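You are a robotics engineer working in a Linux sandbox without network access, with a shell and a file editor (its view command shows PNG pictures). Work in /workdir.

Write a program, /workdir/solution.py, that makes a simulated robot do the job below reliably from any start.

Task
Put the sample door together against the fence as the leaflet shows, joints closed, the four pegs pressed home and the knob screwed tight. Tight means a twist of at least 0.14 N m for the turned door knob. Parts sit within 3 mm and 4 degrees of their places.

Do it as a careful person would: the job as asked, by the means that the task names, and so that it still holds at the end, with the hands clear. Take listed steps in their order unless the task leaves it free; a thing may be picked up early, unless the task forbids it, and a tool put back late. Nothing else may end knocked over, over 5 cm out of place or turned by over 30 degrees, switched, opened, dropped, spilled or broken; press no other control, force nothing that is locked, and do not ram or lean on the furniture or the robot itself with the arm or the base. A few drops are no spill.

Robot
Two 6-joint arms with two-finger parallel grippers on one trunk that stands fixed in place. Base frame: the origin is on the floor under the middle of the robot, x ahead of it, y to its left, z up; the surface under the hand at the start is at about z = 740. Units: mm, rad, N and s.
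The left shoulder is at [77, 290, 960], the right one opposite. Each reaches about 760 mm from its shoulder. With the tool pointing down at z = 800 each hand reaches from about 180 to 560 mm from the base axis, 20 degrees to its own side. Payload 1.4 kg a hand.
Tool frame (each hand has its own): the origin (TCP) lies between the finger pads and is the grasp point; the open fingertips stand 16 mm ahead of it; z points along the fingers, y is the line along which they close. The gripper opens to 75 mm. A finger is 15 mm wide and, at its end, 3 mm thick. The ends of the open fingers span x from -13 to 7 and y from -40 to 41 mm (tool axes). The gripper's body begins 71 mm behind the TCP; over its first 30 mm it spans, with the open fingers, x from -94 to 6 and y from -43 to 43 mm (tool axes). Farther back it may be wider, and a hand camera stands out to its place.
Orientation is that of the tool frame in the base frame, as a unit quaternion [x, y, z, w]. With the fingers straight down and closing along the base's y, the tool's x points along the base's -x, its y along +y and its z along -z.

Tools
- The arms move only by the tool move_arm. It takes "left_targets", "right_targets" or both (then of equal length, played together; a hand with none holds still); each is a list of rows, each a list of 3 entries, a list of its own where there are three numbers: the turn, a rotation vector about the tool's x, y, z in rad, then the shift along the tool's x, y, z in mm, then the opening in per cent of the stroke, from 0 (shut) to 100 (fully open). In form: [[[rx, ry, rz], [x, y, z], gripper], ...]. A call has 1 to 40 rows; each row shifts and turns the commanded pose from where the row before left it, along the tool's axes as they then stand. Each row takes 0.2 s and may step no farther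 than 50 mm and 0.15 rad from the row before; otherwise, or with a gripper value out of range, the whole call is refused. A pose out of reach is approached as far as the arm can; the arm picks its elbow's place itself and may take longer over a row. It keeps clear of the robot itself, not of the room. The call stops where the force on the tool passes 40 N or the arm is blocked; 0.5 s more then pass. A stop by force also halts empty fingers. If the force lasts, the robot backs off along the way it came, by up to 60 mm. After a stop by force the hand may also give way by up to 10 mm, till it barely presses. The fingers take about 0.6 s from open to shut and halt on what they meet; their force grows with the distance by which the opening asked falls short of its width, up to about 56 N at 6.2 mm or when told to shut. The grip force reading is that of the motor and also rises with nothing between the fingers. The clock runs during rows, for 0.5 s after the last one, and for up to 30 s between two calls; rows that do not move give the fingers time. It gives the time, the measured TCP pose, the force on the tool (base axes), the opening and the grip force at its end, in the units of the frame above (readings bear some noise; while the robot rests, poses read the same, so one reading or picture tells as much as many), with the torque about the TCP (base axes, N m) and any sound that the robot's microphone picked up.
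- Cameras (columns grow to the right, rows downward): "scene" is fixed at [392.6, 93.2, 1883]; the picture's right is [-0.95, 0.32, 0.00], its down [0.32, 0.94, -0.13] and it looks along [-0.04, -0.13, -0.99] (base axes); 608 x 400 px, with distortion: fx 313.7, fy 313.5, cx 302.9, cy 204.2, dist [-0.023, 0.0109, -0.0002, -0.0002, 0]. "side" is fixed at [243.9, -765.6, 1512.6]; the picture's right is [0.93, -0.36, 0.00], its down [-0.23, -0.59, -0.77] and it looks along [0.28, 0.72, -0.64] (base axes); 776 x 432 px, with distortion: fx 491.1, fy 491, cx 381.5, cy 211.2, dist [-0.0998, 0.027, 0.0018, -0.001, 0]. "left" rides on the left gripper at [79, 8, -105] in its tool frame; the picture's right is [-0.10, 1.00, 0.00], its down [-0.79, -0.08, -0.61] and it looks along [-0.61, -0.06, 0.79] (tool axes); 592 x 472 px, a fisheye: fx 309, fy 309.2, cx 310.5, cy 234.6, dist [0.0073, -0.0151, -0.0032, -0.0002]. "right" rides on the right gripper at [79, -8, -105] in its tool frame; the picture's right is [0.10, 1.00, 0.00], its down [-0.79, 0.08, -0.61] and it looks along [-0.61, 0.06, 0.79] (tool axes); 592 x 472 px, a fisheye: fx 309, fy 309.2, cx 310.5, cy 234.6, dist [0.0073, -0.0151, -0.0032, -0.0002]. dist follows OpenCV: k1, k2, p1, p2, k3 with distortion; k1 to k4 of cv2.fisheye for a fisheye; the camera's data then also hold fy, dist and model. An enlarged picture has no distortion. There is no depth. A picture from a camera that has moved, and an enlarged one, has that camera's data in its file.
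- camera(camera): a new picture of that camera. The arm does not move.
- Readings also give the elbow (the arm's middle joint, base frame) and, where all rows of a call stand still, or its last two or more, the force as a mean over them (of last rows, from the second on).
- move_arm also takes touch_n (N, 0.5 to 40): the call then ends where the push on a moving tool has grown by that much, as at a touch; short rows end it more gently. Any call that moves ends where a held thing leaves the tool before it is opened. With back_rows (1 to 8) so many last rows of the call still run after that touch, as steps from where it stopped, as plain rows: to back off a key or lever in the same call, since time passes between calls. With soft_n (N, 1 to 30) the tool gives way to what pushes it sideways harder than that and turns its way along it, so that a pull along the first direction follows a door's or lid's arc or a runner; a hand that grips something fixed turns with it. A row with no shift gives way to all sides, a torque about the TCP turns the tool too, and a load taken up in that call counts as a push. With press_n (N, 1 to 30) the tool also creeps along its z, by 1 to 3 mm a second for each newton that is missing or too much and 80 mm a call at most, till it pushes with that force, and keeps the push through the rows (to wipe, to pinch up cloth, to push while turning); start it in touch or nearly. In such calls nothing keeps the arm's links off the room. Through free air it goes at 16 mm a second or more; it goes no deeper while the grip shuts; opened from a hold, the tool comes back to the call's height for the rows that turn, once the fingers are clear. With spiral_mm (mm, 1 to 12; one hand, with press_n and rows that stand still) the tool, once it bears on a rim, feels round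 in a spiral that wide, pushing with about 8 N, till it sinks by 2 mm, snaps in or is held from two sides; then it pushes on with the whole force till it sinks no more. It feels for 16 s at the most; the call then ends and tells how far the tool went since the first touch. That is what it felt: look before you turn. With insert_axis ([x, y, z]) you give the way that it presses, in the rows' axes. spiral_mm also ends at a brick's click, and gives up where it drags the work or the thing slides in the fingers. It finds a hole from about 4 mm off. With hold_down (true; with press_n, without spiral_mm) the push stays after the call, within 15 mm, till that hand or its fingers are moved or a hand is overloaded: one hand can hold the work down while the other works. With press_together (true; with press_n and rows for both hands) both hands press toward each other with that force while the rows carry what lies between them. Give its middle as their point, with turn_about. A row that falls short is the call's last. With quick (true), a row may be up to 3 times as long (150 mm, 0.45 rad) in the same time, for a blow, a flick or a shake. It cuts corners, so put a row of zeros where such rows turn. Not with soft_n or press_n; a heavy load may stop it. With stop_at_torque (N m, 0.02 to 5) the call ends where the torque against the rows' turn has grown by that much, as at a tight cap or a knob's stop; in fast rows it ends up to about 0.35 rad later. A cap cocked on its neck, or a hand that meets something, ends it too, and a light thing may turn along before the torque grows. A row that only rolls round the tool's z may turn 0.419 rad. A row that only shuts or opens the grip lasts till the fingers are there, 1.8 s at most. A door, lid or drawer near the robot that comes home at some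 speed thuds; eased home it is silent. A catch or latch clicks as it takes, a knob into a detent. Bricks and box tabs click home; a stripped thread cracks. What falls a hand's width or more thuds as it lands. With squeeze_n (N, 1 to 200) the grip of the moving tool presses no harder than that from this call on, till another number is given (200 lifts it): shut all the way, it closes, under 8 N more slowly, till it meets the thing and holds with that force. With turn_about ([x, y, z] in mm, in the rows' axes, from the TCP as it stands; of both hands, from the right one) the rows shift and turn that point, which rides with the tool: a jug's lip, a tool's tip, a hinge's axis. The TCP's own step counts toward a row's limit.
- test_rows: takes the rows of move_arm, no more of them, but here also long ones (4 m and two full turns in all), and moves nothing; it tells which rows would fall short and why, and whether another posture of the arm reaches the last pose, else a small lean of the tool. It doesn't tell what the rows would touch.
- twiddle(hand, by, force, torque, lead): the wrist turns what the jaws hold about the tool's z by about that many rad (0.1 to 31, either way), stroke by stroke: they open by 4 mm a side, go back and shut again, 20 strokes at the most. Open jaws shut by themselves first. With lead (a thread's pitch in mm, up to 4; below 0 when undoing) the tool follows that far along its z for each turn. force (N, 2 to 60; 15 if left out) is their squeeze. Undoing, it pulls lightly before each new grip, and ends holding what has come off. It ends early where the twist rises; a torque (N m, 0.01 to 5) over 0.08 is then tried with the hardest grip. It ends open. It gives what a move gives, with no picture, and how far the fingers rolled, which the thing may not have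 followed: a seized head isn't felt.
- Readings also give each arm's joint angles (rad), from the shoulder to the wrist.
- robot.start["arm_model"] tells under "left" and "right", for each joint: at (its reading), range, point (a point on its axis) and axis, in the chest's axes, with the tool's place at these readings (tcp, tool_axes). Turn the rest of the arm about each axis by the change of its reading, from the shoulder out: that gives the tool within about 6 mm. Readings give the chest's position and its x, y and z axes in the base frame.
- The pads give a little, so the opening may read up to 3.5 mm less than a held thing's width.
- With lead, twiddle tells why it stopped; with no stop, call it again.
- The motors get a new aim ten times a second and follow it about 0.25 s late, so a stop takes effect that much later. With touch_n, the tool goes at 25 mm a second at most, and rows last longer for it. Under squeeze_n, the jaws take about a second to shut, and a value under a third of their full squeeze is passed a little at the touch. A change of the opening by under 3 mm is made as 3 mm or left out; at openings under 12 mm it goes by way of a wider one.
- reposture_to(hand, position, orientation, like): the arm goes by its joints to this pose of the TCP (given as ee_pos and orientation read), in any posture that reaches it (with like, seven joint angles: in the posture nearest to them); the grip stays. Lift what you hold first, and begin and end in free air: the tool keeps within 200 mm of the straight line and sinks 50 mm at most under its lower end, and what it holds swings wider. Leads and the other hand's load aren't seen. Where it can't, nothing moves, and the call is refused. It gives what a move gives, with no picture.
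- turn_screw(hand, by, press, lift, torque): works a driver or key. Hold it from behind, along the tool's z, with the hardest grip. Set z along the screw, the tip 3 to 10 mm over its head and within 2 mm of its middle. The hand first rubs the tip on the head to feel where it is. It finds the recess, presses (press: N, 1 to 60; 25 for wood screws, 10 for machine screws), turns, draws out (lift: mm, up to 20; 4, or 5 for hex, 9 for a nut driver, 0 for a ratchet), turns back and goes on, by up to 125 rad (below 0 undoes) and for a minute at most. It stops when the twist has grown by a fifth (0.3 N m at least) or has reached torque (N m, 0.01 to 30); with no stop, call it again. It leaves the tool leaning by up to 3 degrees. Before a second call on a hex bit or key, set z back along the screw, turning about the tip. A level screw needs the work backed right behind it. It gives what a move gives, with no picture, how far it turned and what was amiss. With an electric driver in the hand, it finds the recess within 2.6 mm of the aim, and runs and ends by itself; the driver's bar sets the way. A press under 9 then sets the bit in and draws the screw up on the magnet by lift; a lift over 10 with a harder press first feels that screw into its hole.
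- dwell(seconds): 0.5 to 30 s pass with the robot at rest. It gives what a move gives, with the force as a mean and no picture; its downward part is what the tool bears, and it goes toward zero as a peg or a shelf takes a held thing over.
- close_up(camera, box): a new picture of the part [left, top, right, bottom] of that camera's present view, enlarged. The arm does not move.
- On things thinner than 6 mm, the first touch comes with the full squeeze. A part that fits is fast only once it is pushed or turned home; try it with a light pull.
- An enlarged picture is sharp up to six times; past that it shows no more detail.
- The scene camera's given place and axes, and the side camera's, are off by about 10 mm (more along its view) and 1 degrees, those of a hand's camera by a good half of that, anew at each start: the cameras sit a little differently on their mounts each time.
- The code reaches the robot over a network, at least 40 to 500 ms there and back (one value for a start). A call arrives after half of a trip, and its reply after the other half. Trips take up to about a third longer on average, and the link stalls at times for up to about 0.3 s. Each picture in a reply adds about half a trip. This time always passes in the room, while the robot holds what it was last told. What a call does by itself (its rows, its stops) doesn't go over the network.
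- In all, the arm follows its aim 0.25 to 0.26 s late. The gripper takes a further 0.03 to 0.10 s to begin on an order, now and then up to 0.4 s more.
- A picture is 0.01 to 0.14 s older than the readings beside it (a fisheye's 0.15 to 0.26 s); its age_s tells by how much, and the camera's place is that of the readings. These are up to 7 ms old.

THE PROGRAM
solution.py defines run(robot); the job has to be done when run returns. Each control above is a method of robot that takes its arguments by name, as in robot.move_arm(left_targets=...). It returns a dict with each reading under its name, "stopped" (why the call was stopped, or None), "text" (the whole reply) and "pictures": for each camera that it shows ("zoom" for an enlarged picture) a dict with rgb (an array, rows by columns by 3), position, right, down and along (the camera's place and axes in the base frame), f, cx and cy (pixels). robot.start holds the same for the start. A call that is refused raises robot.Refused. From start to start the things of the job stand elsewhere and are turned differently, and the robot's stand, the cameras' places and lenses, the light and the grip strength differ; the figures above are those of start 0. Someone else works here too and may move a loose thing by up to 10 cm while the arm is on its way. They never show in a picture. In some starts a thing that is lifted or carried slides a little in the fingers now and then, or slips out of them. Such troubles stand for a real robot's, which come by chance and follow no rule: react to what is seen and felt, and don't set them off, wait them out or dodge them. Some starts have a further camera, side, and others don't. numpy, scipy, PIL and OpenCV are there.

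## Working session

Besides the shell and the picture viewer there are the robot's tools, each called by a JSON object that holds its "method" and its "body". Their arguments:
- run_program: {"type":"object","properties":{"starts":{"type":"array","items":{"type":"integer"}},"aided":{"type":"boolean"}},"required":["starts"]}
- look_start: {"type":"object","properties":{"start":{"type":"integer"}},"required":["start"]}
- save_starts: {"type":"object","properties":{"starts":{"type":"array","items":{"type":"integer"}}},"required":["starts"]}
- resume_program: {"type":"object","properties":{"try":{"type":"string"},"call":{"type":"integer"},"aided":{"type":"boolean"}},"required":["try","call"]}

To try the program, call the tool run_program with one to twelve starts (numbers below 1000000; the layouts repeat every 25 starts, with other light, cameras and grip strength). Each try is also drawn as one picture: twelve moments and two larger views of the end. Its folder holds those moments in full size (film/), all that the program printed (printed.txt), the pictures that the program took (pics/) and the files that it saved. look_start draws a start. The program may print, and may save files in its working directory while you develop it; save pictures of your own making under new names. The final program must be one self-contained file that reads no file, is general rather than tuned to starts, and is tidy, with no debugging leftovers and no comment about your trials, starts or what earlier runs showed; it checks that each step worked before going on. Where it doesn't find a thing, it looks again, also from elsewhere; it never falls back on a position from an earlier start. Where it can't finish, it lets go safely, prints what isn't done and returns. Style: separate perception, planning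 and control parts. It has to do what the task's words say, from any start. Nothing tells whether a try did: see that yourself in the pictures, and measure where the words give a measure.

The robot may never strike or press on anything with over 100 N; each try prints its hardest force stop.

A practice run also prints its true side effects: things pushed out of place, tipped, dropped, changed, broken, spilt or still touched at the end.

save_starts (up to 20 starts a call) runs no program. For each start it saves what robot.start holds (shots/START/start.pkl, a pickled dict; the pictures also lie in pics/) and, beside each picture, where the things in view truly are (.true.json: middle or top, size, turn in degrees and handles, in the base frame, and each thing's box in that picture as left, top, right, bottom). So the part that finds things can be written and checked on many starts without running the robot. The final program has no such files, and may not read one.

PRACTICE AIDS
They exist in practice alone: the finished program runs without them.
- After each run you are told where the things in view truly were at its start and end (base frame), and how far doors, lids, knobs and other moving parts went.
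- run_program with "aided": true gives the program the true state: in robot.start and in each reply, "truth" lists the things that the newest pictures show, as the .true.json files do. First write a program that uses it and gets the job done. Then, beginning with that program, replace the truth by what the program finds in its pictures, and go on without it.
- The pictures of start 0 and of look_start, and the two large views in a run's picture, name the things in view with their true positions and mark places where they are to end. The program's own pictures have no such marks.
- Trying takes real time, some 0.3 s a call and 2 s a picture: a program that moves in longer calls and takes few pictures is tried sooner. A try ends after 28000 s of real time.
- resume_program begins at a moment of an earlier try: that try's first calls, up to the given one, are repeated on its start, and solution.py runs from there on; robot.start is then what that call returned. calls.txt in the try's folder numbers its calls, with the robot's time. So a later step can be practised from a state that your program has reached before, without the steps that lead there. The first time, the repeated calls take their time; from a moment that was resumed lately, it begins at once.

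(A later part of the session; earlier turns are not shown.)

```bash
cd /workdir && cat src/38_bench.py && cat dev/harness.py && cat dev/sol_full.py
```

```text
# ----------------------------------------------------------------------------
# Perception: keeping track of the bench
# ----------------------------------------------------------------------------

LIKELY_KIT = flat(485, -30, 0, TABLE_HEIGHT + KIT_HEIGHT)
LEAST_DOUBT = level_doubt(0.3, 0.12)


class Trouble(Exception):
    """A step didn't work out."""


def on_sight_line(eye, seen, before):
    """A picture hardly tells how far off a small thing is. In the hand it stays put, or it slides along its axis."""
    sight, away = unit(seen[:3, 3] - eye), before[:3, 3] - eye
    distance = sight @ away
    if np.linalg.norm(distance * sight - away) > 1.6 and abs(sight @ before[:3, 2]) < 0.9:
        distance = np.linalg.lstsq(np.stack([sight, before[:3, 2]], axis=1), away, rcond=None)[0][0]
    return pose(eye + distance * sight, seen[:3, :3])


class Bench:
    """Where the kit and its parts are, as the cameras have shown them.

    The parts that are built in, each with its place in the finished door, make up the frame.
    """

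    def __init__(self, robot):
        self.robot = robot
        self.kit = Body("kit", np.eye(4))
        self.parts = []
        self.built_in = {}
        self.ties = {}
        self.mistaken = []
        self.kit_pose = LIKELY_KIT
        self.felt = {}
        self.stale = True

    @property
    def bodies(self):
        return [self.kit] + self.parts

    def others(self, *parts):
        return [body for body in self.bodies if body not in parts]

    def of_kind(self, kind):
        return [part for part in self.parts if part.kind == kind]

    def missing(self, kind):
        return LOOSE_PARTS[kind] - len(self.of_kind(kind))

    def tie(self, part, host, place):
        """A part that sits fast on another is no longer judged by itself: it goes where its host goes."""
        self.ties[part] = host, inverse(host.pose) @ place
        self.move_tied()

    def move_tied(self):
        for part, (host, place) in self.ties.items():
            part.pose = host.pose @ place

    def release(self, part):
        """A part no longer counts as built in, and neither do those that came after it."""
        members = list(self.built_in)
        for member in members[members.index(part):] if part in members else ():
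            del self.built_in[member]
            self.ties.pop(member, None)

    def frame(self):
        """All that is built in as one body. Its pose tells how far it is off its place."""
        stile, place = next(iter(self.built_in.items()))
        return Body("frame", stile.pose @ inverse(place), level_doubt(1.5, 1), joined_shape(self.built_in))

    def move_frame(self, frame, tolerance):
        """Put each part that is built in where the frame has it, unless it is about there already."""
        for part, place in self.built_in.items():
            there = frame.pose @ shifted(place, z=part.pose[2, 3] - place[2, 3])
            if np.any(np.abs(gap(part.pose, there)) > tolerance):
                part.pose, part.doubt = there, np.maximum(part.doubt, level_doubt(1.5, 1))
        self.move_tied()

    def find_frame(self, views):
        if self.built_in:
            self.move_frame(search_frame(views, self.others(*self.built_in), self.frame()), spread(5, 4))

    @contextlib.contextmanager
    def frame_as_one(self):
        """For a while, the frame stands in for its parts."""
        frame = self.frame()
        self.parts = [part for part in self.parts if part not in self.built_in] + [frame]
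        try:
            yield frame
        finally:
            self.parts = [part for part in self.parts if part is not frame] + list(self.built_in)
            self.move_frame(frame, 0)

    def unsettle(self):
        """After a push, any part of the door may have moved a little."""
        for part in self.parts:
            if abs(part.middle[1]) < 140:
                part.doubt = np.maximum(part.doubt, level_doubt(1.2, 1))

    def overview(self):
        """Enlarged views of the kit and the table round it from the scene camera."""
        picture = self.robot.camera(camera="scene")["pictures"]["scene"]
        whole = find_kit(picture, self.kit_pose)
        if whole is None:
            raise Trouble("the kit board doesn't show in the scene camera")
        self.kit_pose = stated_pose(picture) @ inverse(whole.pose)
        views = []
        for y in (-310, 0, 310):
            corners = whole.pixels(np.array(box((-230, 190), (y - 190, y + 190), (0,)), float))
            limits = np.r_[np.maximum(corners.min(axis=0), 0), np.minimum(corners.max(axis=0), whole.size - 1)]
            picture = self.robot.close_up(camera="scene", box=[int(limit) for limit in limits])["pictures"]["zoom"]
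            place = inverse(self.kit_pose) @ stated_pose(picture)
            doubt = spread(2, 0.2, 4, 0.3) * (1, 1 if y else 0.1, 1, 1, 1, 1)
            view = View(picture, place, about_origin(place, np.diag(doubt ** 2)))
            view.balance([self.kit], whole.felt)
            Fit(view, self.bodies, [self.kit], {}, (5, 4, 3, 2))
            views.append(view)
        return views

    def survey(self):
        """With both hands empty and out of the way, check the known parts and find the missing ones."""
        views = self.overview()
        self.find_frame(views)
        known, self.parts, unsure = self.parts or [Body("grooved stile", flat(FENCE_X - 19, 0), level_doubt(2, 1))], [], []
        pegged = any(part.kind == "peg" for part in self.built_in)
        for part in known:
            view, rest = clearest(views, part.middle), [self.kit] + [other for other in known if other is not part]
            seen = part.copy(level_doubt(1.5, 1))
            if part in self.ties or pegged and part in self.built_in and part.kind in FLAT_PARTS:
                self.parts.append(part)
            elif examine(view, rest, seen)[0] > STILL_THERE:
                moved = np.linalg.norm(seen.middle - part.middle)
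                part.pose = seen.pose if moved > 4 and part not in self.built_in else part.pose
                part.doubt = seen.doubt if moved > 2 else part.doubt
                self.parts.append(part)
            elif (standing_out(view, rest + [part], part) or 0) > 0.4:
                (self.parts if part in self.built_in else unsure).append(part)
            else:
                self.release(part)
        self.find_missing(views, self.mistaken)
        for part in unsure:
            if self.missing(part.kind) and not any(overlap(part, other) for other in self.parts):
                self.parts.append(part)
        self.stale = False

    def find_missing(self, views, ruled_out=()):
        for peg in pegs_in_holder():
            if self.missing("peg") and not any(overlap(peg, other) for other in [*self.parts, *ruled_out]):
                if examine(clearest(views, peg.middle), self.bodies, peg.copy(0))[0] > FOUND:
                    self.parts.append(peg)
        for kind in LOOSE_PARTS:
            if self.missing(kind):
                self.parts += search(views, self.bodies, kind, self.missing(kind), ruled_out)

    def hand_view(self, arm):
        """A picture from a hand, set where the arm's calibration has it."""
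        picture = arm.picture()
        if arm.mount is None:
            rough = View(picture, arm.tool @ arm.stated_mount, None)
            rough.balance(self.bodies + hand_bodies(arm.tool, arm.opening))
            arm.mount = fit_mount(picture, arm.stated_mount, np.diag(spread(6, 0.4) ** 2), arm.opening, rough.felt)[0].pose
        camera, covariance = arm.calibration.expect(arm.joints, arm.play, arm.mount)
        view = View(picture, camera, covariance, hand_bodies(arm.tool, arm.opening))
        if arm.held:
            arm.held.pose = arm.tool @ arm.hold
            view.riders.append(arm.held)
        view.balance(self.bodies + view.riders, self.felt.get(arm.side))
        return view

    def align(self, view, unsure):
        """Fit a hand's camera, and the parts, to its picture."""
        bodies = self.bodies + view.riders
        wanted = [body for body in bodies if body.kind not in ("fingers", "palm") and body not in self.ties]
        priors = {item: item.pose for item in [view] + wanted}
        ahead = carry(view.pose, [[0, 0, 150]])
        if pixel_doubt(view, ahead, view.pose[:3, 3], view.covariance) > 5:
            place_camera(view, bodies)
            view.balance(bodies, view.felt)
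            priors.update({rider: rider.pose for rider in view.riders})
        fit = Fit(view, bodies, wanted, priors)
        for body in (body for body in unsure if body in wanted):
            alone = fit_alone(view, bodies, body, fit.priors[body])
            if alone.beats(fit, body):
                fit = Fit(view, bodies, wanted, fit.priors | {body: alone.priors[body]}, (4, 2.5, 2))
            body.pose = fit.poses[body]
        return fit

    def look(self, arm, *unsure):
        """Look through a hand's camera. This corrects the arm's calibration, the parts in view and the one held."""
        view = self.hand_view(arm)
        unsure = [*unsure, arm.held] if arm.held else unsure
        before = {body: body.pose for body in self.parts + view.riders}
        expected, covariance = view.pose, view.covariance
        for widening in (1, 3, 8):
            view.covariance = covariance * widening ** 2
            fit = self.align(view, unsure)
            if fit.share > 0.4:
                break
            view.pose = expected
            for body, place in before.items():
                body.pose = place
        else:
            raise Trouble(f"the kit doesn't show as expected in the {arm.side} camera")
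        arm.calibration.learn(view.pose, fit.covariance)
        self.felt[arm.side] = view.felt
        if arm.held:
            tool = view.pose @ inverse(arm.mount)
            if arm.held.kind in ROUND_PARTS and arm.held.doubt[2] > 1:
                arm.held.pose = on_sight_line(view.pose[:3, 3], arm.held.pose, tool @ arm.hold)
            arm.hold = inverse(tool) @ arm.held.pose
        for part in (part for part in self.parts if part not in self.ties):
            if fit.counts[part] > 100 and fit.shares[part] < 0.4:
                self.follow(view, part, fit.shares[part])
            elif fit.shares[part] > 0.3 and is_level(part):
                part.doubt = np.maximum(fit.doubts[part], LEAST_DOUBT)
            elif not is_level(part):
                bring_to_rest(part, view.pose[:3, 3], self.others(part))
        self.move_tied()
        return view, fit

    def follow(self, view, part, share):
        """Look near by for a part that fits badly where it was. One that is built in can't have gone far by itself."""
        seen = part.copy(level_doubt(6, 3))
        score = examine(view, self.others(part), seen)[0]
        plausible = part not in self.built_in or np.linalg.norm(seen.middle - part.middle) < 5
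        if plausible and score > max(FOUND, share + 0.1):
            part.pose, part.doubt = seen.pose, np.maximum(part.doubt, level_doubt(1, 0.5))
        elif share < 0.2:
            self.stale = True
            if part in self.built_in and part.kind in FLAT_PARTS:
                raise Trouble("the frame isn't where it was")

    def inspect(self, arm, part):
        """Look at a part before touching it: is it there, and which way round? If not, is it near by?"""
        part.doubt = np.maximum(part.doubt, level_doubt(2, 1.5))
        view, _ = self.look(arm, part)
        others = self.others(part)
        loose = part.kind in LOOSE_PARTS and part not in self.built_in
        options = [part.copy(level_doubt(2, 1.5))]
        if loose and part.kind in FLAT_PARTS:
            options.append(reversed_body(options[0]))
            if at_the_edge(*part.middle[:2]).any():
                options += layings(part.kind, *part.middle[:2], yaw_of(part.pose), others)
        elif loose and part.bottom > ground(others, part.middle) - 2:
            options += postures(part.kind, view.pose[:3, 3], part.middle, others)
        score, seen = likeliest(view, others, options)
        if score < STILL_THERE:
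            self.stale = True
            seen = next(iter(search([view], others, part.kind, 1)), None) if loose else None
        if seen is None:
            if loose and part.kind in ROUND_PARTS:
                self.parts.remove(part)
                self.mistaken.append(part)
            elif part.kind in ROUND_PARTS:
                self.release(part)
            raise Trouble(f"the {part.kind} isn't where it was")
        if seen is not options[0]:
            part.pose, part.doubt = seen.pose, seen.doubt
"""dev: logging hooks. use: from harness import *; hook(robot)"""
import sys; sys.path.insert(0,'/workdir/dev')
import lib
from lib import *
import traceback,os
class G: n=0; K=None; truth=[]; f=None; robot=None; calls=0; t=0; pics=True; stop=None
def log(*a):
    if G.f is None: G.f=open('log.txt','w')
    print(f'[{G.calls}]',*a,file=G.f); G.f.flush()
def v(x,n=1): return '('+' '.join(f'{a:.{n}f}' for a in np.ravel(x))+')'
def ps(P): return v([*P[:3,3],np.degrees(yaw_of(P)),np.degrees(lean_of(P))])
def ts(T): return v([*T[:3,3],np.degrees(heading(T)),np.degrees(np.arccos(np.clip(-T[2,2],-1,1)))])
def es(e): return v(np.r_[e[:3],np.degrees(e[3:])])
class Logged:
    def __init__(s,r): s._r=r; s.start=r.start; s.Refused=r.Refused
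    def __getattr__(s,name):
        f=getattr(s._r,name)
        def call(**k):
            out=f(**k); G.calls+=1; G.t=out.get('t',G.t)
            if 'truth' in out and out.get('pictures'): G.truth=out['truth']
            opts={a:b for a,b in k.items() if 'targets' not in a}
            opts.pop('squeeze_n',0)
            if out.get('stopped') or (name not in('camera','close_up') and opts): log(name,opts,'STOP:',out.get('stopped'),[(a,b) for a,b in out.items() if not any(a.startswith(p) for p in('left_','right_','chest','text','truth','pictures','stopped','left joints','right joints'))])
            elif any('heard' in a or 'sound' in a or 'reach' in a for a in out): log(name,[(a,b) for a,b in out.items() if 'heard' in a or 'sound' in a or 'reach' in a])
            return out
        return call
def truth_of(part):
    if G.K is None: return ''
    if part.kind=='frame':
        c=[t for t in G.truth if KINDS.get(t['name'])=='grooved stile']
        rel=lambda t:carry(inverse(G.K@part.pose),t['centre'])
        return 'T'+' '.join(t['name'].split()[-1][0]+v([*rel(t)[:2],np.degrees(wrap(2*(np.radians(t['yaw']+90)-yaw_of(part.pose)))/2)],0) for t in G.truth if KINDS.get(t['name']) in FLAT_PARTS and abs(rel(t)[1])<150)
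    c=[t for t in G.truth if KINDS.get(t['name'])==part.kind]
    if not c: return 'T?'
    t=min(c,key=lambda t:np.linalg.norm(carry(inverse(G.K),t['centre'])-part.middle))
    return 'T'+v([*(carry(inverse(G.K),t['centre'])-part.middle),wrap(np.radians(t['yaw']+(-90 if part.kind=='tongued stile' else 90)))*57.3,t['tilt']])
def trace(cls,name,show):
    f=getattr(cls,name)
    def g(self,*a,**k):
        n=G.calls
        try: r=f(self,*a,**k)
        except Trouble as e: log(name,'TROUBLE',e); raise
        s=show(self,r,G.calls-n,*a,**k)
        if s is not None: log(name,s)
        return r
    setattr(cls,name,g)
def show_look(b,r,n,arm,*unsure):
    view,fit=r; G.n+=1
    if G.pics: cv2.imwrite(f'v{G.n:03d}.jpg',draw(view,b.bodies+view.riders,1.5),[1,80])
    d=gap(arm.calibration.camera,view.pose); tool=view.pose@inverse(arm.mount); d=gap(arm.calibration.camera@inverse(arm.mount),tool)
    s=f'#{G.n} {arm.side[0]} {ts(tool)} sh {fit.share:.2f}/{fit.count} d{es(d)} n{n}'
    for p in list(unsure)+([arm.held] if arm.held else []): s+=f' | {p.kind[:7]} {ps(p.pose)} {fit.shares.get(p,-1):.2f}/{fit.counts.get(p,0)} {truth_of(p)}'
    low=[f'{p.kind[:5]}{v(p.pose[:2,3],0)}{fit.shares[p]:.2f}/{fit.counts[p]}' for p in b.parts if fit.counts.get(p,0)>100 and fit.shares[p]<.4]
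    return s+(' LOW '+' '.join(low) if low else '')
RAW=[]
def door(w): log('DOOR',' '.join(f'{p.kind[:5]}{ps(p.pose)}{truth_of(p)}' for p in w.bench.parts if abs(p.pose[1,3])<140))
def hook(robot):
    if 'truth' in robot.start:
        k=[t for t in robot.start['truth'] if 'kit' in t['name']]
        if k: G.K=flat(*k[0]['centre'][:2],0,757)
    trace(Bench,'look',show_look)
    trace(Bench,'survey',lambda b,r,n:' '.join(f'{p.kind[:7]}{ps(p.pose)}' for p in b.parts))
    trace(Bench,'inspect',lambda b,r,n,arm,p:f'{p.kind} {ps(p.pose)}')
    trace(Arm,'settle',lambda a,r,n,T,tol,point=(0,0,0),**k:f'{n}x left {es(a.error(T,point))}' if n else None)
    trace(Arm,'line',lambda a,r,n,T,*x,**k:f'{ts(T)} err {es(a.error(T))} F{v(a.reply[a.side+"_wrist_force"])}'+(f' load {ps(a.load)}' if a.held else '')+(f' f{v(x[1],0)}' if len(x)>1 and np.any(x[1]) else ''))
    trace(Arm,'push',lambda a,r,n,q,f,p:f'f{v(f,0)} F{v(a.reply[a.side+"_wrist_force"])} load {ps(a.load)}')
    trace(Arm,'thrust',lambda a,r,n,q,f0,f,p:f'f{v(f,0)} F{v(a.reply[a.side+"_wrist_force"])} load {ps(a.load)}')
    trace(Arm,'dip',lambda a,r,n,d,p:f'{d:.1f} -> {ps(a.load) if a.held else ts(a.tool)}')
    trace(Arm,'orbit',lambda a,r,n,s0,c,ang,*x,**k:f'{np.degrees(ang):.0f} -> {ts(a.tool)} lag{v(np.degrees(a.command-a.joints-a.lag.lead(a.joints,0)))} tw {a.twist:.2f} M{v(a.reply[a.side+"_torque"],2)} F{v(a.reply[a.side+"_wrist_force"])} w{a.opening} g{a.reply[a.side+"_gripper_force"]}'+(f' load {ps(a.load)}' if a.held else ''))
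    trace(Arm,'swing',lambda a,r,n,T,*x,**k:f'{a.side[0]} {ts(T)} err {es(a.error(T))}')
    trace(Worker,'pick',lambda w,r,n,arm,p,g:f'{p.kind} opening {arm.opening} force {arm.reply[arm.side+"_gripper_force"]}')
    trace(Planner,'fetch',lambda w,r,n,p,*a:f'{p.kind} '+(f'{r[0].side} grip {ts(r[1].tool)} open {r[1].opening:.0f} final {r[2]}' if r else 'None'))
    trace(Planner,'slide',lambda p,r,n,f:f'{ps(f.pose)} '+(f'{r[0]} {r[1]} {ps(r[2])}' if r else 'None'))
    trace(Bench,'release',lambda b,r,n,p:f'{p.kind} {len(b.built_in)} left')
    trace(Seeker,'missed',lambda s,r,n,o:f'{v(o,2)} next {v(s.best(),2)}')
    run0=Arm.run; raw=open('raw.txt','w'); dg=lambda x:v(np.degrees(x),2)
    def run(a,path,force=None,point=TIP):
        q0=a.joints
        try: run0(a,path,force,point)
        finally: print(f'[{G.calls}]',a.side[0],len(path),'q',v(np.degrees(a.joints),1),'want',dg(path[-1]-q0),'miss',dg(a.joints-path[-1]),'lag',dg(a.command-a.joints),'bias',dg(a.lag.lead(a.joints,0)),'M',v(a.reply[a.side+'_torque'],2),'F',v(a.reply[a.side+'_wrist_force']),'el',v(a.reply[a.side+'_elbow'],0),'' if force is None else 'touch',file=raw,flush=True)
    Arm.run=run
    adv=Job.advance
    def advance(j):
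        if not j.bench.stale:
            G.step=getattr(G,'step',0)+1; st=j.next_step(); checkpoint(j,f'{G.calls}'); log('=====',st and st[0],f't={G.t:.0f} real={time.time()-G.t0:.0f}')
            if G.stop and G.stop(j,st): raise KeyError('stop')
        return adv(j)
    Job.advance=advance; G.t0=time.time()
    G.robot=Logged(robot); return G.robot
def guarded(f,robot):
    t=time.time()
    try: f(hook(robot))
    except Exception: log(traceback.format_exc()); print(traceback.format_exc()[-900:])
    print('real %.0f s, cpu %.0f s, looks %d'%(time.time()-t,time.process_time(),G.n))

class _P(pickle.Pickler):
    def persistent_id(s,o): return 'robot' if isinstance(o,Logged) else None
class _U(pickle.Unpickler):
    def persistent_load(s,i): return G.robot
def checkpoint(w,name):
    with open(f'cp_{name}.pkl','wb') as f: _P(f).dump((w,G.calls,G.K,G.n))
    door(w)
def restore(path):
    w,G.calls,G.K,G.n=_U(open('/workdir/runs/'+path,'rb')).load()
    b=w.bench; N={s.name:s for s in SLOTS}
    w.pushes=collections.Counter({N[k.name]:p for k,p in w.pushes.items()})
    if not hasattr(w,'silent'): w.silent=collections.Counter()
    for a in w.worker.arms: a.snaps=getattr(a,'snaps',0); a.sign=1 if a.side=='left' else -1
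    for p in w.bench.parts+[a.held for a in w.worker.arms if a.held]: p.shape=SHAPES[p.kind]
    b.kit.shape=SHAPES['kit']
    if not hasattr(b,'mistaken'): b.mistaken=[]
    if not hasattr(w,'begun'): w.begun=set()
    if not hasattr(b,'ties'): b.ties={}; w.tight=False
    if 'frame' in b.__dict__:
        b.kit_pose=b.__dict__.pop('frame'); b.built_in={}; w.door.note_progress(); f=w.door.filled()
        for sl,sd in HOLES if TONGUED in f else ():
            p=w.door.standing_at('peg',w.door.hole(sl,sd,f[sl]))
            if p in b.ties: b.built_in[p]=raised(w.door.hole(sl,sd),-15)
        if w.tight: b.built_in[b.of_kind('knob')[0]]=raised(TONGUED.place,THICKNESS)
    return w
def pick_cp(robot,*paths):
    """the checkpoint whose time matches this resume"""
    def t(p):
        run,n=p.split(':'); return next(float(l.split()[1]) for l in open(f'/workdir/runs/{run}/calls.txt') if l.split()[0]==n)
    p=min(paths,key=lambda p:abs(t(p)-robot.start['t'])); return p.replace(':','/cp_')+'.pkl'
import sys; sys.path.insert(0,'/workdir/dev')
from harness import *
def go(robot):
    G.stop=lambda j,st: G.calls>1350
    Job(robot).run()
def run(robot): guarded(go, robot)
```

```bash
cd /workdir && cat src/60_skills.py
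```

```text
# ----------------------------------------------------------------------------
# Control: handling the parts
# ----------------------------------------------------------------------------

PARKED = np.array([-1.05, 0.0, 1.8, 1.3, math.pi / 2, 0.0])
LOOKOUTS = ((-40, 90, 130, 0, 0.3), (-90, 130, 100, -1.2, 0.2), (-20, 250, 90, 0, 0.3), (-20, 380, 150, 0, 0.4),
            (-140, 380, 130, 0, 0), (-140, 200, 130, 0, 0), (-140, 20, 130, 0, 0))
COARSE = spread(1.5, 1.2, 1.3, 1.5)
UNKNOWN_HEIGHT = spread(0.3, 0.01, 2, 0.03)
UP = np.array([0.0, 0.0, 1.0])
HOVER = 3.5
SLIDING_FORCE = 6.0
ON_LINE = 0.8
TIGHT = 0.2
PITCH = 0.7
PEG_SEAT = 3.0
HARDEST_PUSH = 51
SLIPPING_SQUEEZE = 32


class Worker:
    """Picks, places and pushes parts with one hand at a time, while the other keeps out of the way."""

    def __init__(self, robot):
        self.robot = robot
        self.bench = Bench(robot)
        self.arms = [Arm(robot, side) for side in ("left", "right")]
        self.planner = Planner(self.arms, self.bench)
        for arm in self.arms:
            arm.calibration = Calibration(arm.chain, self.bench.kit_pose)

    def lift_needed(self, arm, tool):
        """How far a tool pose has to rise till the hand, and what it holds, clear everything on the kit."""
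        points = [carry(tool, finger_shape(0).corners), carry(tool, HAND.corners)]
        if arm.held:
            points.append(carry(tool @ arm.hold, arm.held.shape.corners))
        tops = [carry(part.pose, part.shape.corners)[:, 2].max() + 14 for part in self.bench.parts]
        return max([TRAVEL_HEIGHT] + tops) - np.vstack(points)[:, 2].min()

    def lift_off(self, arm):
        """Lift a held part a little. A peg that sits tight in its holder is pulled; anything else that sticks is left."""
        start = arm.tool
        in_holder = arm.held.kind == "peg" and abs(arm.load[1, 3] - HOLDER_Y) < 10
        for pull in (0, 5, 10, 15) if in_holder else (0,):
            arm.line(raised(start, 20), 7, pull * UP, arm.hold[:3, 3])
            if arm.tool[2, 3] > start[2, 3] + 9:
                return
        kind = arm.held.kind
        arm.line(start, force=NO_FORCE)
        self.let_go(arm)
        raise Trouble(f"the {kind} is stuck")

    def rise(self, arm):
        if arm.held and self.lift_needed(arm, arm.tool) > 30:
            self.lift_off(arm)
        height = self.lift_needed(arm, arm.tool)
        if height > 5:
            high = raised(arm.tool, height)
            if arm.calibration.margins(np.array([arm.tool, high])).min() > 0.01:
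                arm.line(high, pace=10)
            else:
                arm.dip(-height, TIP)

    def park(self, arm):
        if not arm.parked:
            self.rise(arm)
            arm.swing(arm.calibration.tool(PARKED, arm.play), pace=40)
            arm.parked = True

    def survey(self):
        for arm in self.arms:
            self.park(arm)
        self.bench.survey()

    def look_out(self, arm, x, y, z, yaw, tilt):
        """Look at the arm's own side of the kit from high up, or from as near to there as is easy. Gives the view."""
        tools = np.array([pointing(x - 15 * step, arm.sign * (y + 10 * step), z, arm.sign * yaw, tilt + 0.05 * abs(step))
                          for step in (0, 1, -1, 2, -2, 3, -3, 4, 5)])
        arm.swing(tools[np.argmax(np.minimum(arm.calibration.margins(tools), 0.2))])
        return self.bench.look(arm)[0]

    def employ(self, arm):
        """Get a hand ready to move over the kit. The first time, it gets its bearings."""
        for other in self.arms:
            if other is not arm:
                self.park(other)
        arm.parked = False
        if arm.mount is None:
            arm.calibration = Calibration(arm.chain, self.bench.kit_pose)
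            for lookout in LOOKOUTS[:3]:
                self.look_out(arm, *lookout)
        self.rise(arm)

    def scout(self, kind):
        """Look for a missing part with the hands' cameras."""
        for arm, lookout in itertools.product(self.arms, LOOKOUTS):
            if self.bench.missing(kind):
                self.employ(arm)
                with contextlib.suppress(Trouble):
                    self.bench.find_missing([self.look_out(arm, *lookout)])

    def travel(self, arm, tool):
        """Go over a tool pose. A load that juts out toward the leaflet is drawn back first."""
        self.employ(arm)
        jutting = carry(arm.load, arm.held.shape.corners)[:, 0].max() - KIT_HALF[0] if arm.held else 0
        if jutting > 10:
            arm.line(shifted(arm.tool, x=-jutting), pace=20)
        arm.swing(raised(tool, max(self.lift_needed(arm, tool), 15)))

    def reach_for(self, arm, part, tool):
        """Go over a tool pose, given in a part's frame, and look. Tells if the part lies as was thought."""
        planned = grip_frame(arm, part.kind, part.pose)
        self.travel(arm, planned @ tool)
        self.bench.inspect(arm, part)
        return np.all(np.abs(gap(planned, grip_frame(arm, part.kind, part.pose))) < spread(5, 5))

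    def pick(self, arm, part, grip):
        """Shut the fingers on a part under the hand, and see how they hold it."""
        arm.set_opening(grip.opening)
        arm.line(raised(grip_frame(arm, part.kind, part.pose) @ grip.tool, 22))
        if self.bench.look(arm, part)[1].shares[part] < 0.25:
            raise Trouble(f"the {part.kind} has gone from under the hand")
        frame = grip_frame(arm, part.kind, part.pose)
        if grip.opening - grip.width < 12:
            arm.settle(raised(frame @ grip.tool, 20), spread(1, 1, 2, 1.5), TIP)
        arm.line(frame @ grip.tool, pace=5)
        arm.settle(frame @ grip.tool, COARSE if part.kind in FLAT_PARTS else spread(0.9, 3, 1, 1.2))
        if part.kind in ROUND_PARTS:
            part.pose = frame
        if part.kind == "peg" and part.has_fallen:
            arm.dip(carry(arm.tool, finger_shape(0).corners)[:, 2].min() - part.bottom, TIP)
        arm.shut()
        if not grip.width - 7 < arm.opening < grip.width + 3:
            raise Trouble(f"the fingers missed the {part.kind}")
        self.bench.parts.remove(part)
        arm.held, arm.hold = part, clamped(part.kind, inverse(arm.tool) @ part.pose)
        part.doubt = spread(1.2, 1, 0.2, 0.6) if is_level(part) else spread(3, 6)
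        self.bench.look(arm)
        part.doubt = np.maximum(part.doubt, spread(1.5, 1.5))

    def take(self, part, goal, aside=False):
        """Pick a part up in a grip that serves at its goal, and give the arm; or only put it aside.

        On the way it may be drawn nearer, or set down for a new grip.
        """
        for _ in range(8):
            plan = self.planner.fetch(part, goal, aside)
            if plan is None:
                self.draw_near(part, goal)
                continue
            arm, grip, final = plan
            if arm.mount is None:
                self.employ(arm)
            elif self.reach_for(arm, part, grip.tool):
                self.pick(arm, part, grip)
                if final:
                    return arm
                self.set_down(arm, goal, aside)
                if aside:
                    return None
            elif aside:
                return None
        raise Trouble(f"the {part.kind} doesn't stay where it is seen")

    def draw_near(self, part, goal):
        plan = self.planner.drag(part, goal) if part.kind in ("board", "tongued stile") else None
        if plan is None:
            raise Trouble(f"no hand can take the {part.kind}")
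        self.shove(part, lambda: plan[1], plan[0])

    def set_down(self, arm, goal, aside=False):
        """Put the held part on a free piece of the mat."""
        self.rise(arm)
        self.bench.look(arm)
        plan = self.planner.parking(arm, goal, aside)
        if not plan:
            raise Trouble(f"there is no free place for the {arm.held.kind}")
        arm.hold = inverse(plan[1].tool)
        self.put(arm, lambda: plan[2], spread(3, 3, 1.5, 1.5))

    def holding_at(self, arm, place):
        """The tool's pose that has the held part at a place."""
        return grip_frame(arm, arm.held.kind, place) @ inverse(arm.hold)

    def carry_to(self, arm, aim):
        """Carry the held part to over its aim, and look from there."""
        self.travel(arm, self.holding_at(arm, aim()))
        self.bench.look(arm)
        if arm.held.kind in FLAT_PARTS:
            above = self.holding_at(arm, raised(aim(), THICKNESS + 6))
            arm.line(above)
            arm.settle(above, 2 * COARSE)
        arm.line(self.holding_at(arm, raised(aim(), HOVER + 2)), pace=6)

    def line_up(self, arm, aim, tolerance, point=(0, 0, 0)):
        """Hold a point of the part just so over its aim that a dip will end there."""
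        for _ in range(3):
            self.bench.look(arm)
            lever = carry(arm.hold, point)
            target = shifted(self.holding_at(arm, aim()), *(HOVER * arm.plunge(lever)))
            if arm.is_at(target, 1.3 * tolerance, lever, dipping=True):
                return
            arm.settle(target, tolerance, lever, dipping=True)

    def put(self, arm, aim, tolerance, point=(0, 0, 0)):
        """Set the held part down on the mat. The aim is a function, as every look may correct it."""
        self.carry_to(arm, aim)
        self.line_up(arm, aim, tolerance, point)
        for _ in range(3 if arm.held.kind in FLAT_PARTS else 6):
            height = gap(aim(), arm.load)[2]
            if height > 0.6 or arm.held.kind in ROUND_PARTS:
                arm.dip(max(height + 0.6, 1.5 * (arm.held.kind in ROUND_PARTS)), arm.hold[:3, 3])
            if height - gap(aim(), arm.load)[2] < 0.4 and height < 3:
                break
        load = arm.load
        if lean_of(load) > 0.6:
            self.let_go(arm, shifted(load, z=-Body(arm.held.kind, load).bottom), level_doubt(4, 5))
        else:
            self.let_go(arm, flat(*load[:2, 3], yaw_of(load)), level_doubt(1.5, 1))

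    def let_go(self, arm, place=None, doubt=UNKNOWN_HEIGHT):
        """Open the fingers on a part that rests at a place, or else level where the hand has it, and see where it is."""
        part, load = arm.held, arm.load
        arm.held = None
        self.bench.parts.append(part)
        part.pose = place if place is not None else load if lean_of(load) > 0.6 else facing(load, yaw_of(load))
        part.doubt = doubt
        arm.set_opening(arm.opening + 2 + 2 * FINGER_ROOM)
        self.rise(arm)
        self.bench.look(arm, part)

    def withdraw(self, arm, x):
        """Draw the held part back out of the frame, turning it straight about the end that is least far in."""
        load = arm.load
        yaw = round(yaw_of(load) / math.pi) * math.pi
        behind = load[0, 3] - abs(math.sin(yaw_of(load))) * arm.held.shape.high[1]
        for place in (behind, min(x, behind)):
            arm.line(self.holding_at(arm, flat(place, load[1, 3], yaw, load[2, 3] + 0.5)), 3, NO_FORCE)
        self.bench.unsettle()

    def get_behind(self, part, aim, face, along, run_up=6):
        """Set the fingers off a face of a flat part. Gives the arm, and its tool's pose in the part's frame at the touch."""
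        back = flat(*np.multiply(face, run_up))
        for _ in range(3):
            way = self.planner.can_push(part, face, along, aim())
            if way is None:
                raise Trouble(f"no hand can push the {part.kind}")
            arm, grip = way
            if self.reach_for(arm, part, back @ grip.tool):
                arm.set_opening(grip.opening)
                start = part.pose @ back
                arm.line(start @ grip.tool, pace=6)
                arm.settle(start @ grip.tool, spread(1.2, 1, 1.3, 1.5), TIP)
                error = arm.error(start @ grip.tool, TIP)[:3] @ start[:3, :2]
                return arm, shifted(grip.tool, *-error * np.abs(face[::-1]))
        raise Trouble(f"the {part.kind} doesn't stay where it is seen")

    def push_along(self, arm, part, tool, place, face, limit, tolerance, force=0.0):
        """Push a part toward a place, with the tool at a pose in its frame, and note how far it should have got."""
        start, direction = part.pose, -place[:3, :2] @ face
        arm.drive(start @ tool, place @ tool, direction, limit, tolerance, force)
        whole = gap(start, place)[:3] @ direction
        done = max(whole - arm.error(place @ tool, TIP)[:3] @ direction, 0)
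        part.pose, part.doubt = blend(start, place, min(done / max(whole, 0.5), 1.2)), level_doubt(2.5, 2)
        self.bench.unsettle()

    def back_off(self, arm, part, face):
        arm.line(shifted(arm.tool, *part.pose[:3, :3] @ (6 * face[0], 6 * face[1], 4)), force=NO_FORCE)
        self.rise(arm)
        self.bench.look(arm, part)

    def guide(self, arm, part, aim, tool, face, mouth, slack):
        """Push a stile up to the tips of both tenons and over them, looking after each step. Tells if it went on well."""
        for x in (mouth - 4, mouth + 3, mouth + 7):
            if part.pose[0, 3] < mouth and abs(aim()[1, 3] - part.pose[1, 3]) > slack:
                return False
            if part.pose[0, 3] < x - 1.5:
                self.push_along(arm, part, tool, flat(x, part.pose[1, 3]), face, 3, 0.8)
                self.bench.look(arm, part)
                if part.pose[0, 3] < x - 2.5 and x > mouth or abs(yaw_of(part.pose)) > 0.025:
                    return False
        return True

    def shove(self, part, aim, face, force=0.0, along=0, mouth=None, slack=0.0):
        """Slide a flat part over the mat to its aim, with the fingers against a face, and press it there with a force."""
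        arm, tool = self.get_behind(part, aim, face, along)
        if mouth is None or self.guide(arm, part, aim, tool, face, mouth, slack):
            self.push_along(arm, part, tool, aim(), face, max(force, SLIDING_FORCE), 3.5, force)
        self.back_off(arm, part, face)

    def inch(self, part, aim, face, along=0):
        """Push a flat part by a few millimetres, bit by bit, till it is seen to be at its aim."""
        arm, tool = self.get_behind(part, aim, face, along)
        direction = -part.pose[:3, :2] @ face
        for _ in range(5):
            self.bench.look(arm, part)
            left = gap(part.pose, aim())[:3] @ direction
            if left < 0.6:
                break
            touching = arm.error(part.pose @ tool, TIP)[:3] @ direction < 0.5
            contact = inverse(part.pose) @ arm.tool if touching else tool
            self.push_along(arm, part, contact, shifted(part.pose, *direction * (0.9 * left)), face, SLIDING_FORCE, 0.6)
        self.back_off(arm, part, face)

    def gather(self, frame):
        """Push the boards after the frame as it moves on, but not so far that they take the stile off the rails."""
        start, end = flat(-45, 0), flat(-13, 0)
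        if self.planner.can_push(frame, REAR, 0, frame.pose @ start):
            arm, tool = self.get_behind(frame, lambda: frame.pose @ start, REAR, 0, run_up=45)
            arm.line(frame.pose @ end @ tool, 5, NO_FORCE)
            self.back_off(arm, frame, REAR)

    def steer(self, rail, grips, place):
        """Set one end of a rail sideways to where a pose has it, by shutting the fingers round that end."""
        way = self.planner.way(rail, grips, [place])
        if way is None:
            raise Trouble("no hand can reach the end of the rail")
        arm, grip = way
        self.travel(arm, place @ grip.tool)
        arm.set_opening(grip.opening)
        arm.line(place @ grip.tool, pace=6)
        self.bench.look(arm)
        arm.settle(place @ grip.tool, np.r_[2, 0.5, spread(0, 1.5, 1.5, 2)[2:]], TIP)
        arm.set_opening(grip.width - 0.5)
        arm.set_opening(grip.opening)
        self.bench.unsettle()
        self.rise(arm)
        self.bench.look(arm, rail)

    def seek(self, arm, aim):
        """Lower the held peg till it goes into its hole, or the knob till it drops over the stud."""
        for _ in range(3):
            self.carry_to(arm, aim)
            seeker = Seeker()
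            for _ in range(4):
                self.line_up(arm, lambda: shifted(aim(), *seeker.best()), spread(0.4, 5, 1.2, 1.3))
                for _ in range(2):
                    if gap(aim(), arm.load)[2] > -2.5:
                        arm.dip(gap(aim(), arm.load)[2] + 4, arm.hold[:3, 3])
                if arm.held.kind == "peg" and self.sink(arm, aim()) > 5.5:
                    return
                eye = self.bench.look(arm)[0].pose[:3, 3]
                foot, rim = arm.held.pose[:3, 3], aim()[:3, 3]
                if arm.held.kind == "knob" and foot[2] < rim[2] - 2.2:
                    return
                touching = eye + (foot - eye) * (eye[2] - rim[2]) / (eye[2] - foot[2])
                arm.hold = inverse(arm.tool) @ shifted(arm.load, *(touching - foot))
                seeker.missed((touching - rim)[:2])
                arm.dip(-HOVER, arm.hold[:3, 3])
        raise Trouble(f"the {arm.held.kind} doesn't find its seat")

    def sink(self, arm, hole):
        """Let the held peg down its hole with a light push. Gives how deep it has gone."""
        force = 0.0
        while force < 9 and arm.load[2, 3] > PEG_SEAT + 0.5:
            height = arm.load[2, 3]
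            target = self.holding_at(arm, pose((*hole[:2, 3], max(height - 4, PEG_SEAT - 2))))
            arm.line(target, 2, -force * UP, arm.hold[:3, 3])
            if arm.load[2, 3] > height - 1.5:
                force += 4
        arm.relax()
        return hole[2, 3] - arm.load[2, 3]

    def press(self, arm, snaps):
        """Press the held peg harder and harder till more snaps than these have been heard, or the robot stops the push.

        A push that leans away from the shoulder bends the soft wrist less. What is still too much for it is given as
        a short thrust.
        """
        joints, point = arm.joints, carry(arm.hold, (0, 0, (THICKNESS - PEG_SEAT) / 2))
        outward, steady = rotation((0, 0, arm.calibration.bearing(arm.load))), NO_FORCE
        with contextlib.suppress(Trouble):
            for force in itertools.takewhile(lambda _: arm.snaps == snaps, range(9, HARDEST_PUSH + 1, 3)):
                pushes = [outward @ (share, 0, -1) * force for share in (0.05, 0.1, 0.15, 0.2)]
                bearable = [push for push in pushes if arm.can_push(joints, push, point)]
                if bearable:
                    steady = bearable[0]
                    arm.push(joints, steady, point)
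                else:
                    arm.thrust(joints, steady, pushes[-1], point)
        arm.push(joints, NO_FORCE, point)
        self.bench.unsettle()

    def start_thread(self, arm, stud):
        """Set the held knob on the stud and turn it with a push, so that its thread takes."""
        tool = flat(0, 0, -heading(inverse(arm.hold))) @ inverse(arm.hold)
        first, last = self.planner.sweep(arm, stud(), tool)
        arm.hold = inverse(flat(0, 0, first - arm.calibration.bearing(stud())) @ tool)
        self.seek(arm, stud)
        arm.line(arm.tool, force=-4 * UP, point=arm.hold[:3, 3])
        arm.orbit(arm.tool, arm.load[:3, 3], last - first, force=-8 * UP)
        arm.relax()
        self.bench.unsettle()
        self.bench.look(arm)
        if arm.load[2, 3] > STUD_TOP - 4:
            raise Trouble("the knob hasn't gone down over the stud")
        self.let_go(arm)

    def close_on(self, arm, knob, stud, tool, squeeze):
        """Look at the knob between the open fingers, and shut them on it."""
        knob.pose, knob.doubt = pose((*stud()[:2, 3], knob.pose[2, 3])), spread(0.7, 0.01, 1.5, 0.03)
        self.bench.unsettle()
        self.bench.look(arm, knob)
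        arm.settle(facing(knob.pose, heading(arm.tool)) @ tool, spread(1, 10, 1.3, 1.5))
        arm.shut(squeeze)
        if not 24 < arm.opening < 34:
            raise Trouble("the fingers missed the knob")

    def screw(self, arm, knob, stud, grip):
        """Screw the knob down, stroke by stroke, in a grip that slips once it is tight.

        A first stroke with open fingers shows how much of the twist comes from the arm's own friction.
        """
        first, last = self.planner.sweep(arm, knob.pose, grip.tool)
        self.travel(arm, facing(knob.pose, first) @ grip.tool)
        arm.set_opening(grip.opening)
        self.bench.look(arm)
        arm.line(facing(knob.pose, first) @ grip.tool, pace=5)
        arm.orbit(facing(knob.pose, first) @ grip.tool, knob.pose[:3, 3], last - first)
        friction, squeeze, tight_strokes = arm.twist, SLIPPING_SQUEEZE, 0
        for _ in range(math.ceil(12 * math.tau / (first - last))):
            arm.orbit(facing(knob.pose, last) @ grip.tool, knob.pose[:3, 3], first - last)
            self.close_on(arm, knob, stud, grip.tool, squeeze)
            push = 6 if knob.pose[2, 3] > STUD_TOP - 7.5 else 2
            arm.orbit(arm.tool, knob.pose[:3, 3], last - first, PITCH * (last - first) / math.tau, -push * UP)
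            tight_strokes = tight_strokes + 1 if arm.twist - friction > TIGHT else 0
            if not tight_strokes and knob.pose[2, 3] < THICKNESS + 1 and arm.twist - friction > TIGHT / 2:
                squeeze += 6
            arm.relax()
            arm.set_opening(grip.opening)
            if tight_strokes == 2:
                break
        self.bench.unsettle()
        self.rise(arm)
        self.bench.look(arm, knob)
        if tight_strokes < 2 or knob.pose[2, 3] > THICKNESS + 2:
            raise Trouble("the knob hasn't come tight on its seat")

    def recover(self):
        """After trouble, get both hands empty and clear of the parts."""
        self.bench.stale = True
        for arm in (arm for arm in self.arms if not arm.parked):
            if arm.held and arm.is_shut:
                arm.held.pose, arm.held.doubt = arm.load, UNKNOWN_HEIGHT
                self.bench.parts += [arm.held] * bool(arm.held.bottom < ground(self.bench.bodies, arm.held.middle))
                arm.held = None
            if arm.held:
                self.unload(arm)
            else:
                arm.relax()
                arm.set_opening(arm.opening + 10)
            self.rise(arm)

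    def take_bearings(self, arm):
        """Look through a hand's camera. If that doesn't show what it should, stand aside and look for the frame."""
        try:
            self.bench.look(arm)
        except Trouble:
            aside = flat(-40, 300 * arm.sign)
            turn = arm.calibration.bearing(aside) - arm.calibration.bearing(arm.tool)
            arm.swing(facing(aside, turn) @ shifted(arm.tool, *-arm.tool[:2, 3]))
            self.bench.find_frame(self.bench.overview())

    def unload(self, arm):
        """Let go of a part safely: where it is if it stands on something, else on a free piece of the mat."""
        arm.relax()
        part = arm.held
        part.pose = arm.load
        clear = part.bottom - float(ground(self.bench.bodies, part.middle))
        if clear > 2:
            try:
                self.rise(arm)
                self.take_bearings(arm)
                return self.set_down(arm, Goal([], usual_grips(part.kind)), aside=True)
            except Trouble:
                if not arm.held or arm.is_shut:
                    raise
            part.pose = arm.load
            arm.line(raised(arm.tool, float(ground(self.bench.bodies, part.middle)) - part.bottom), force=NO_FORCE)
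        return self.let_go(arm)
```

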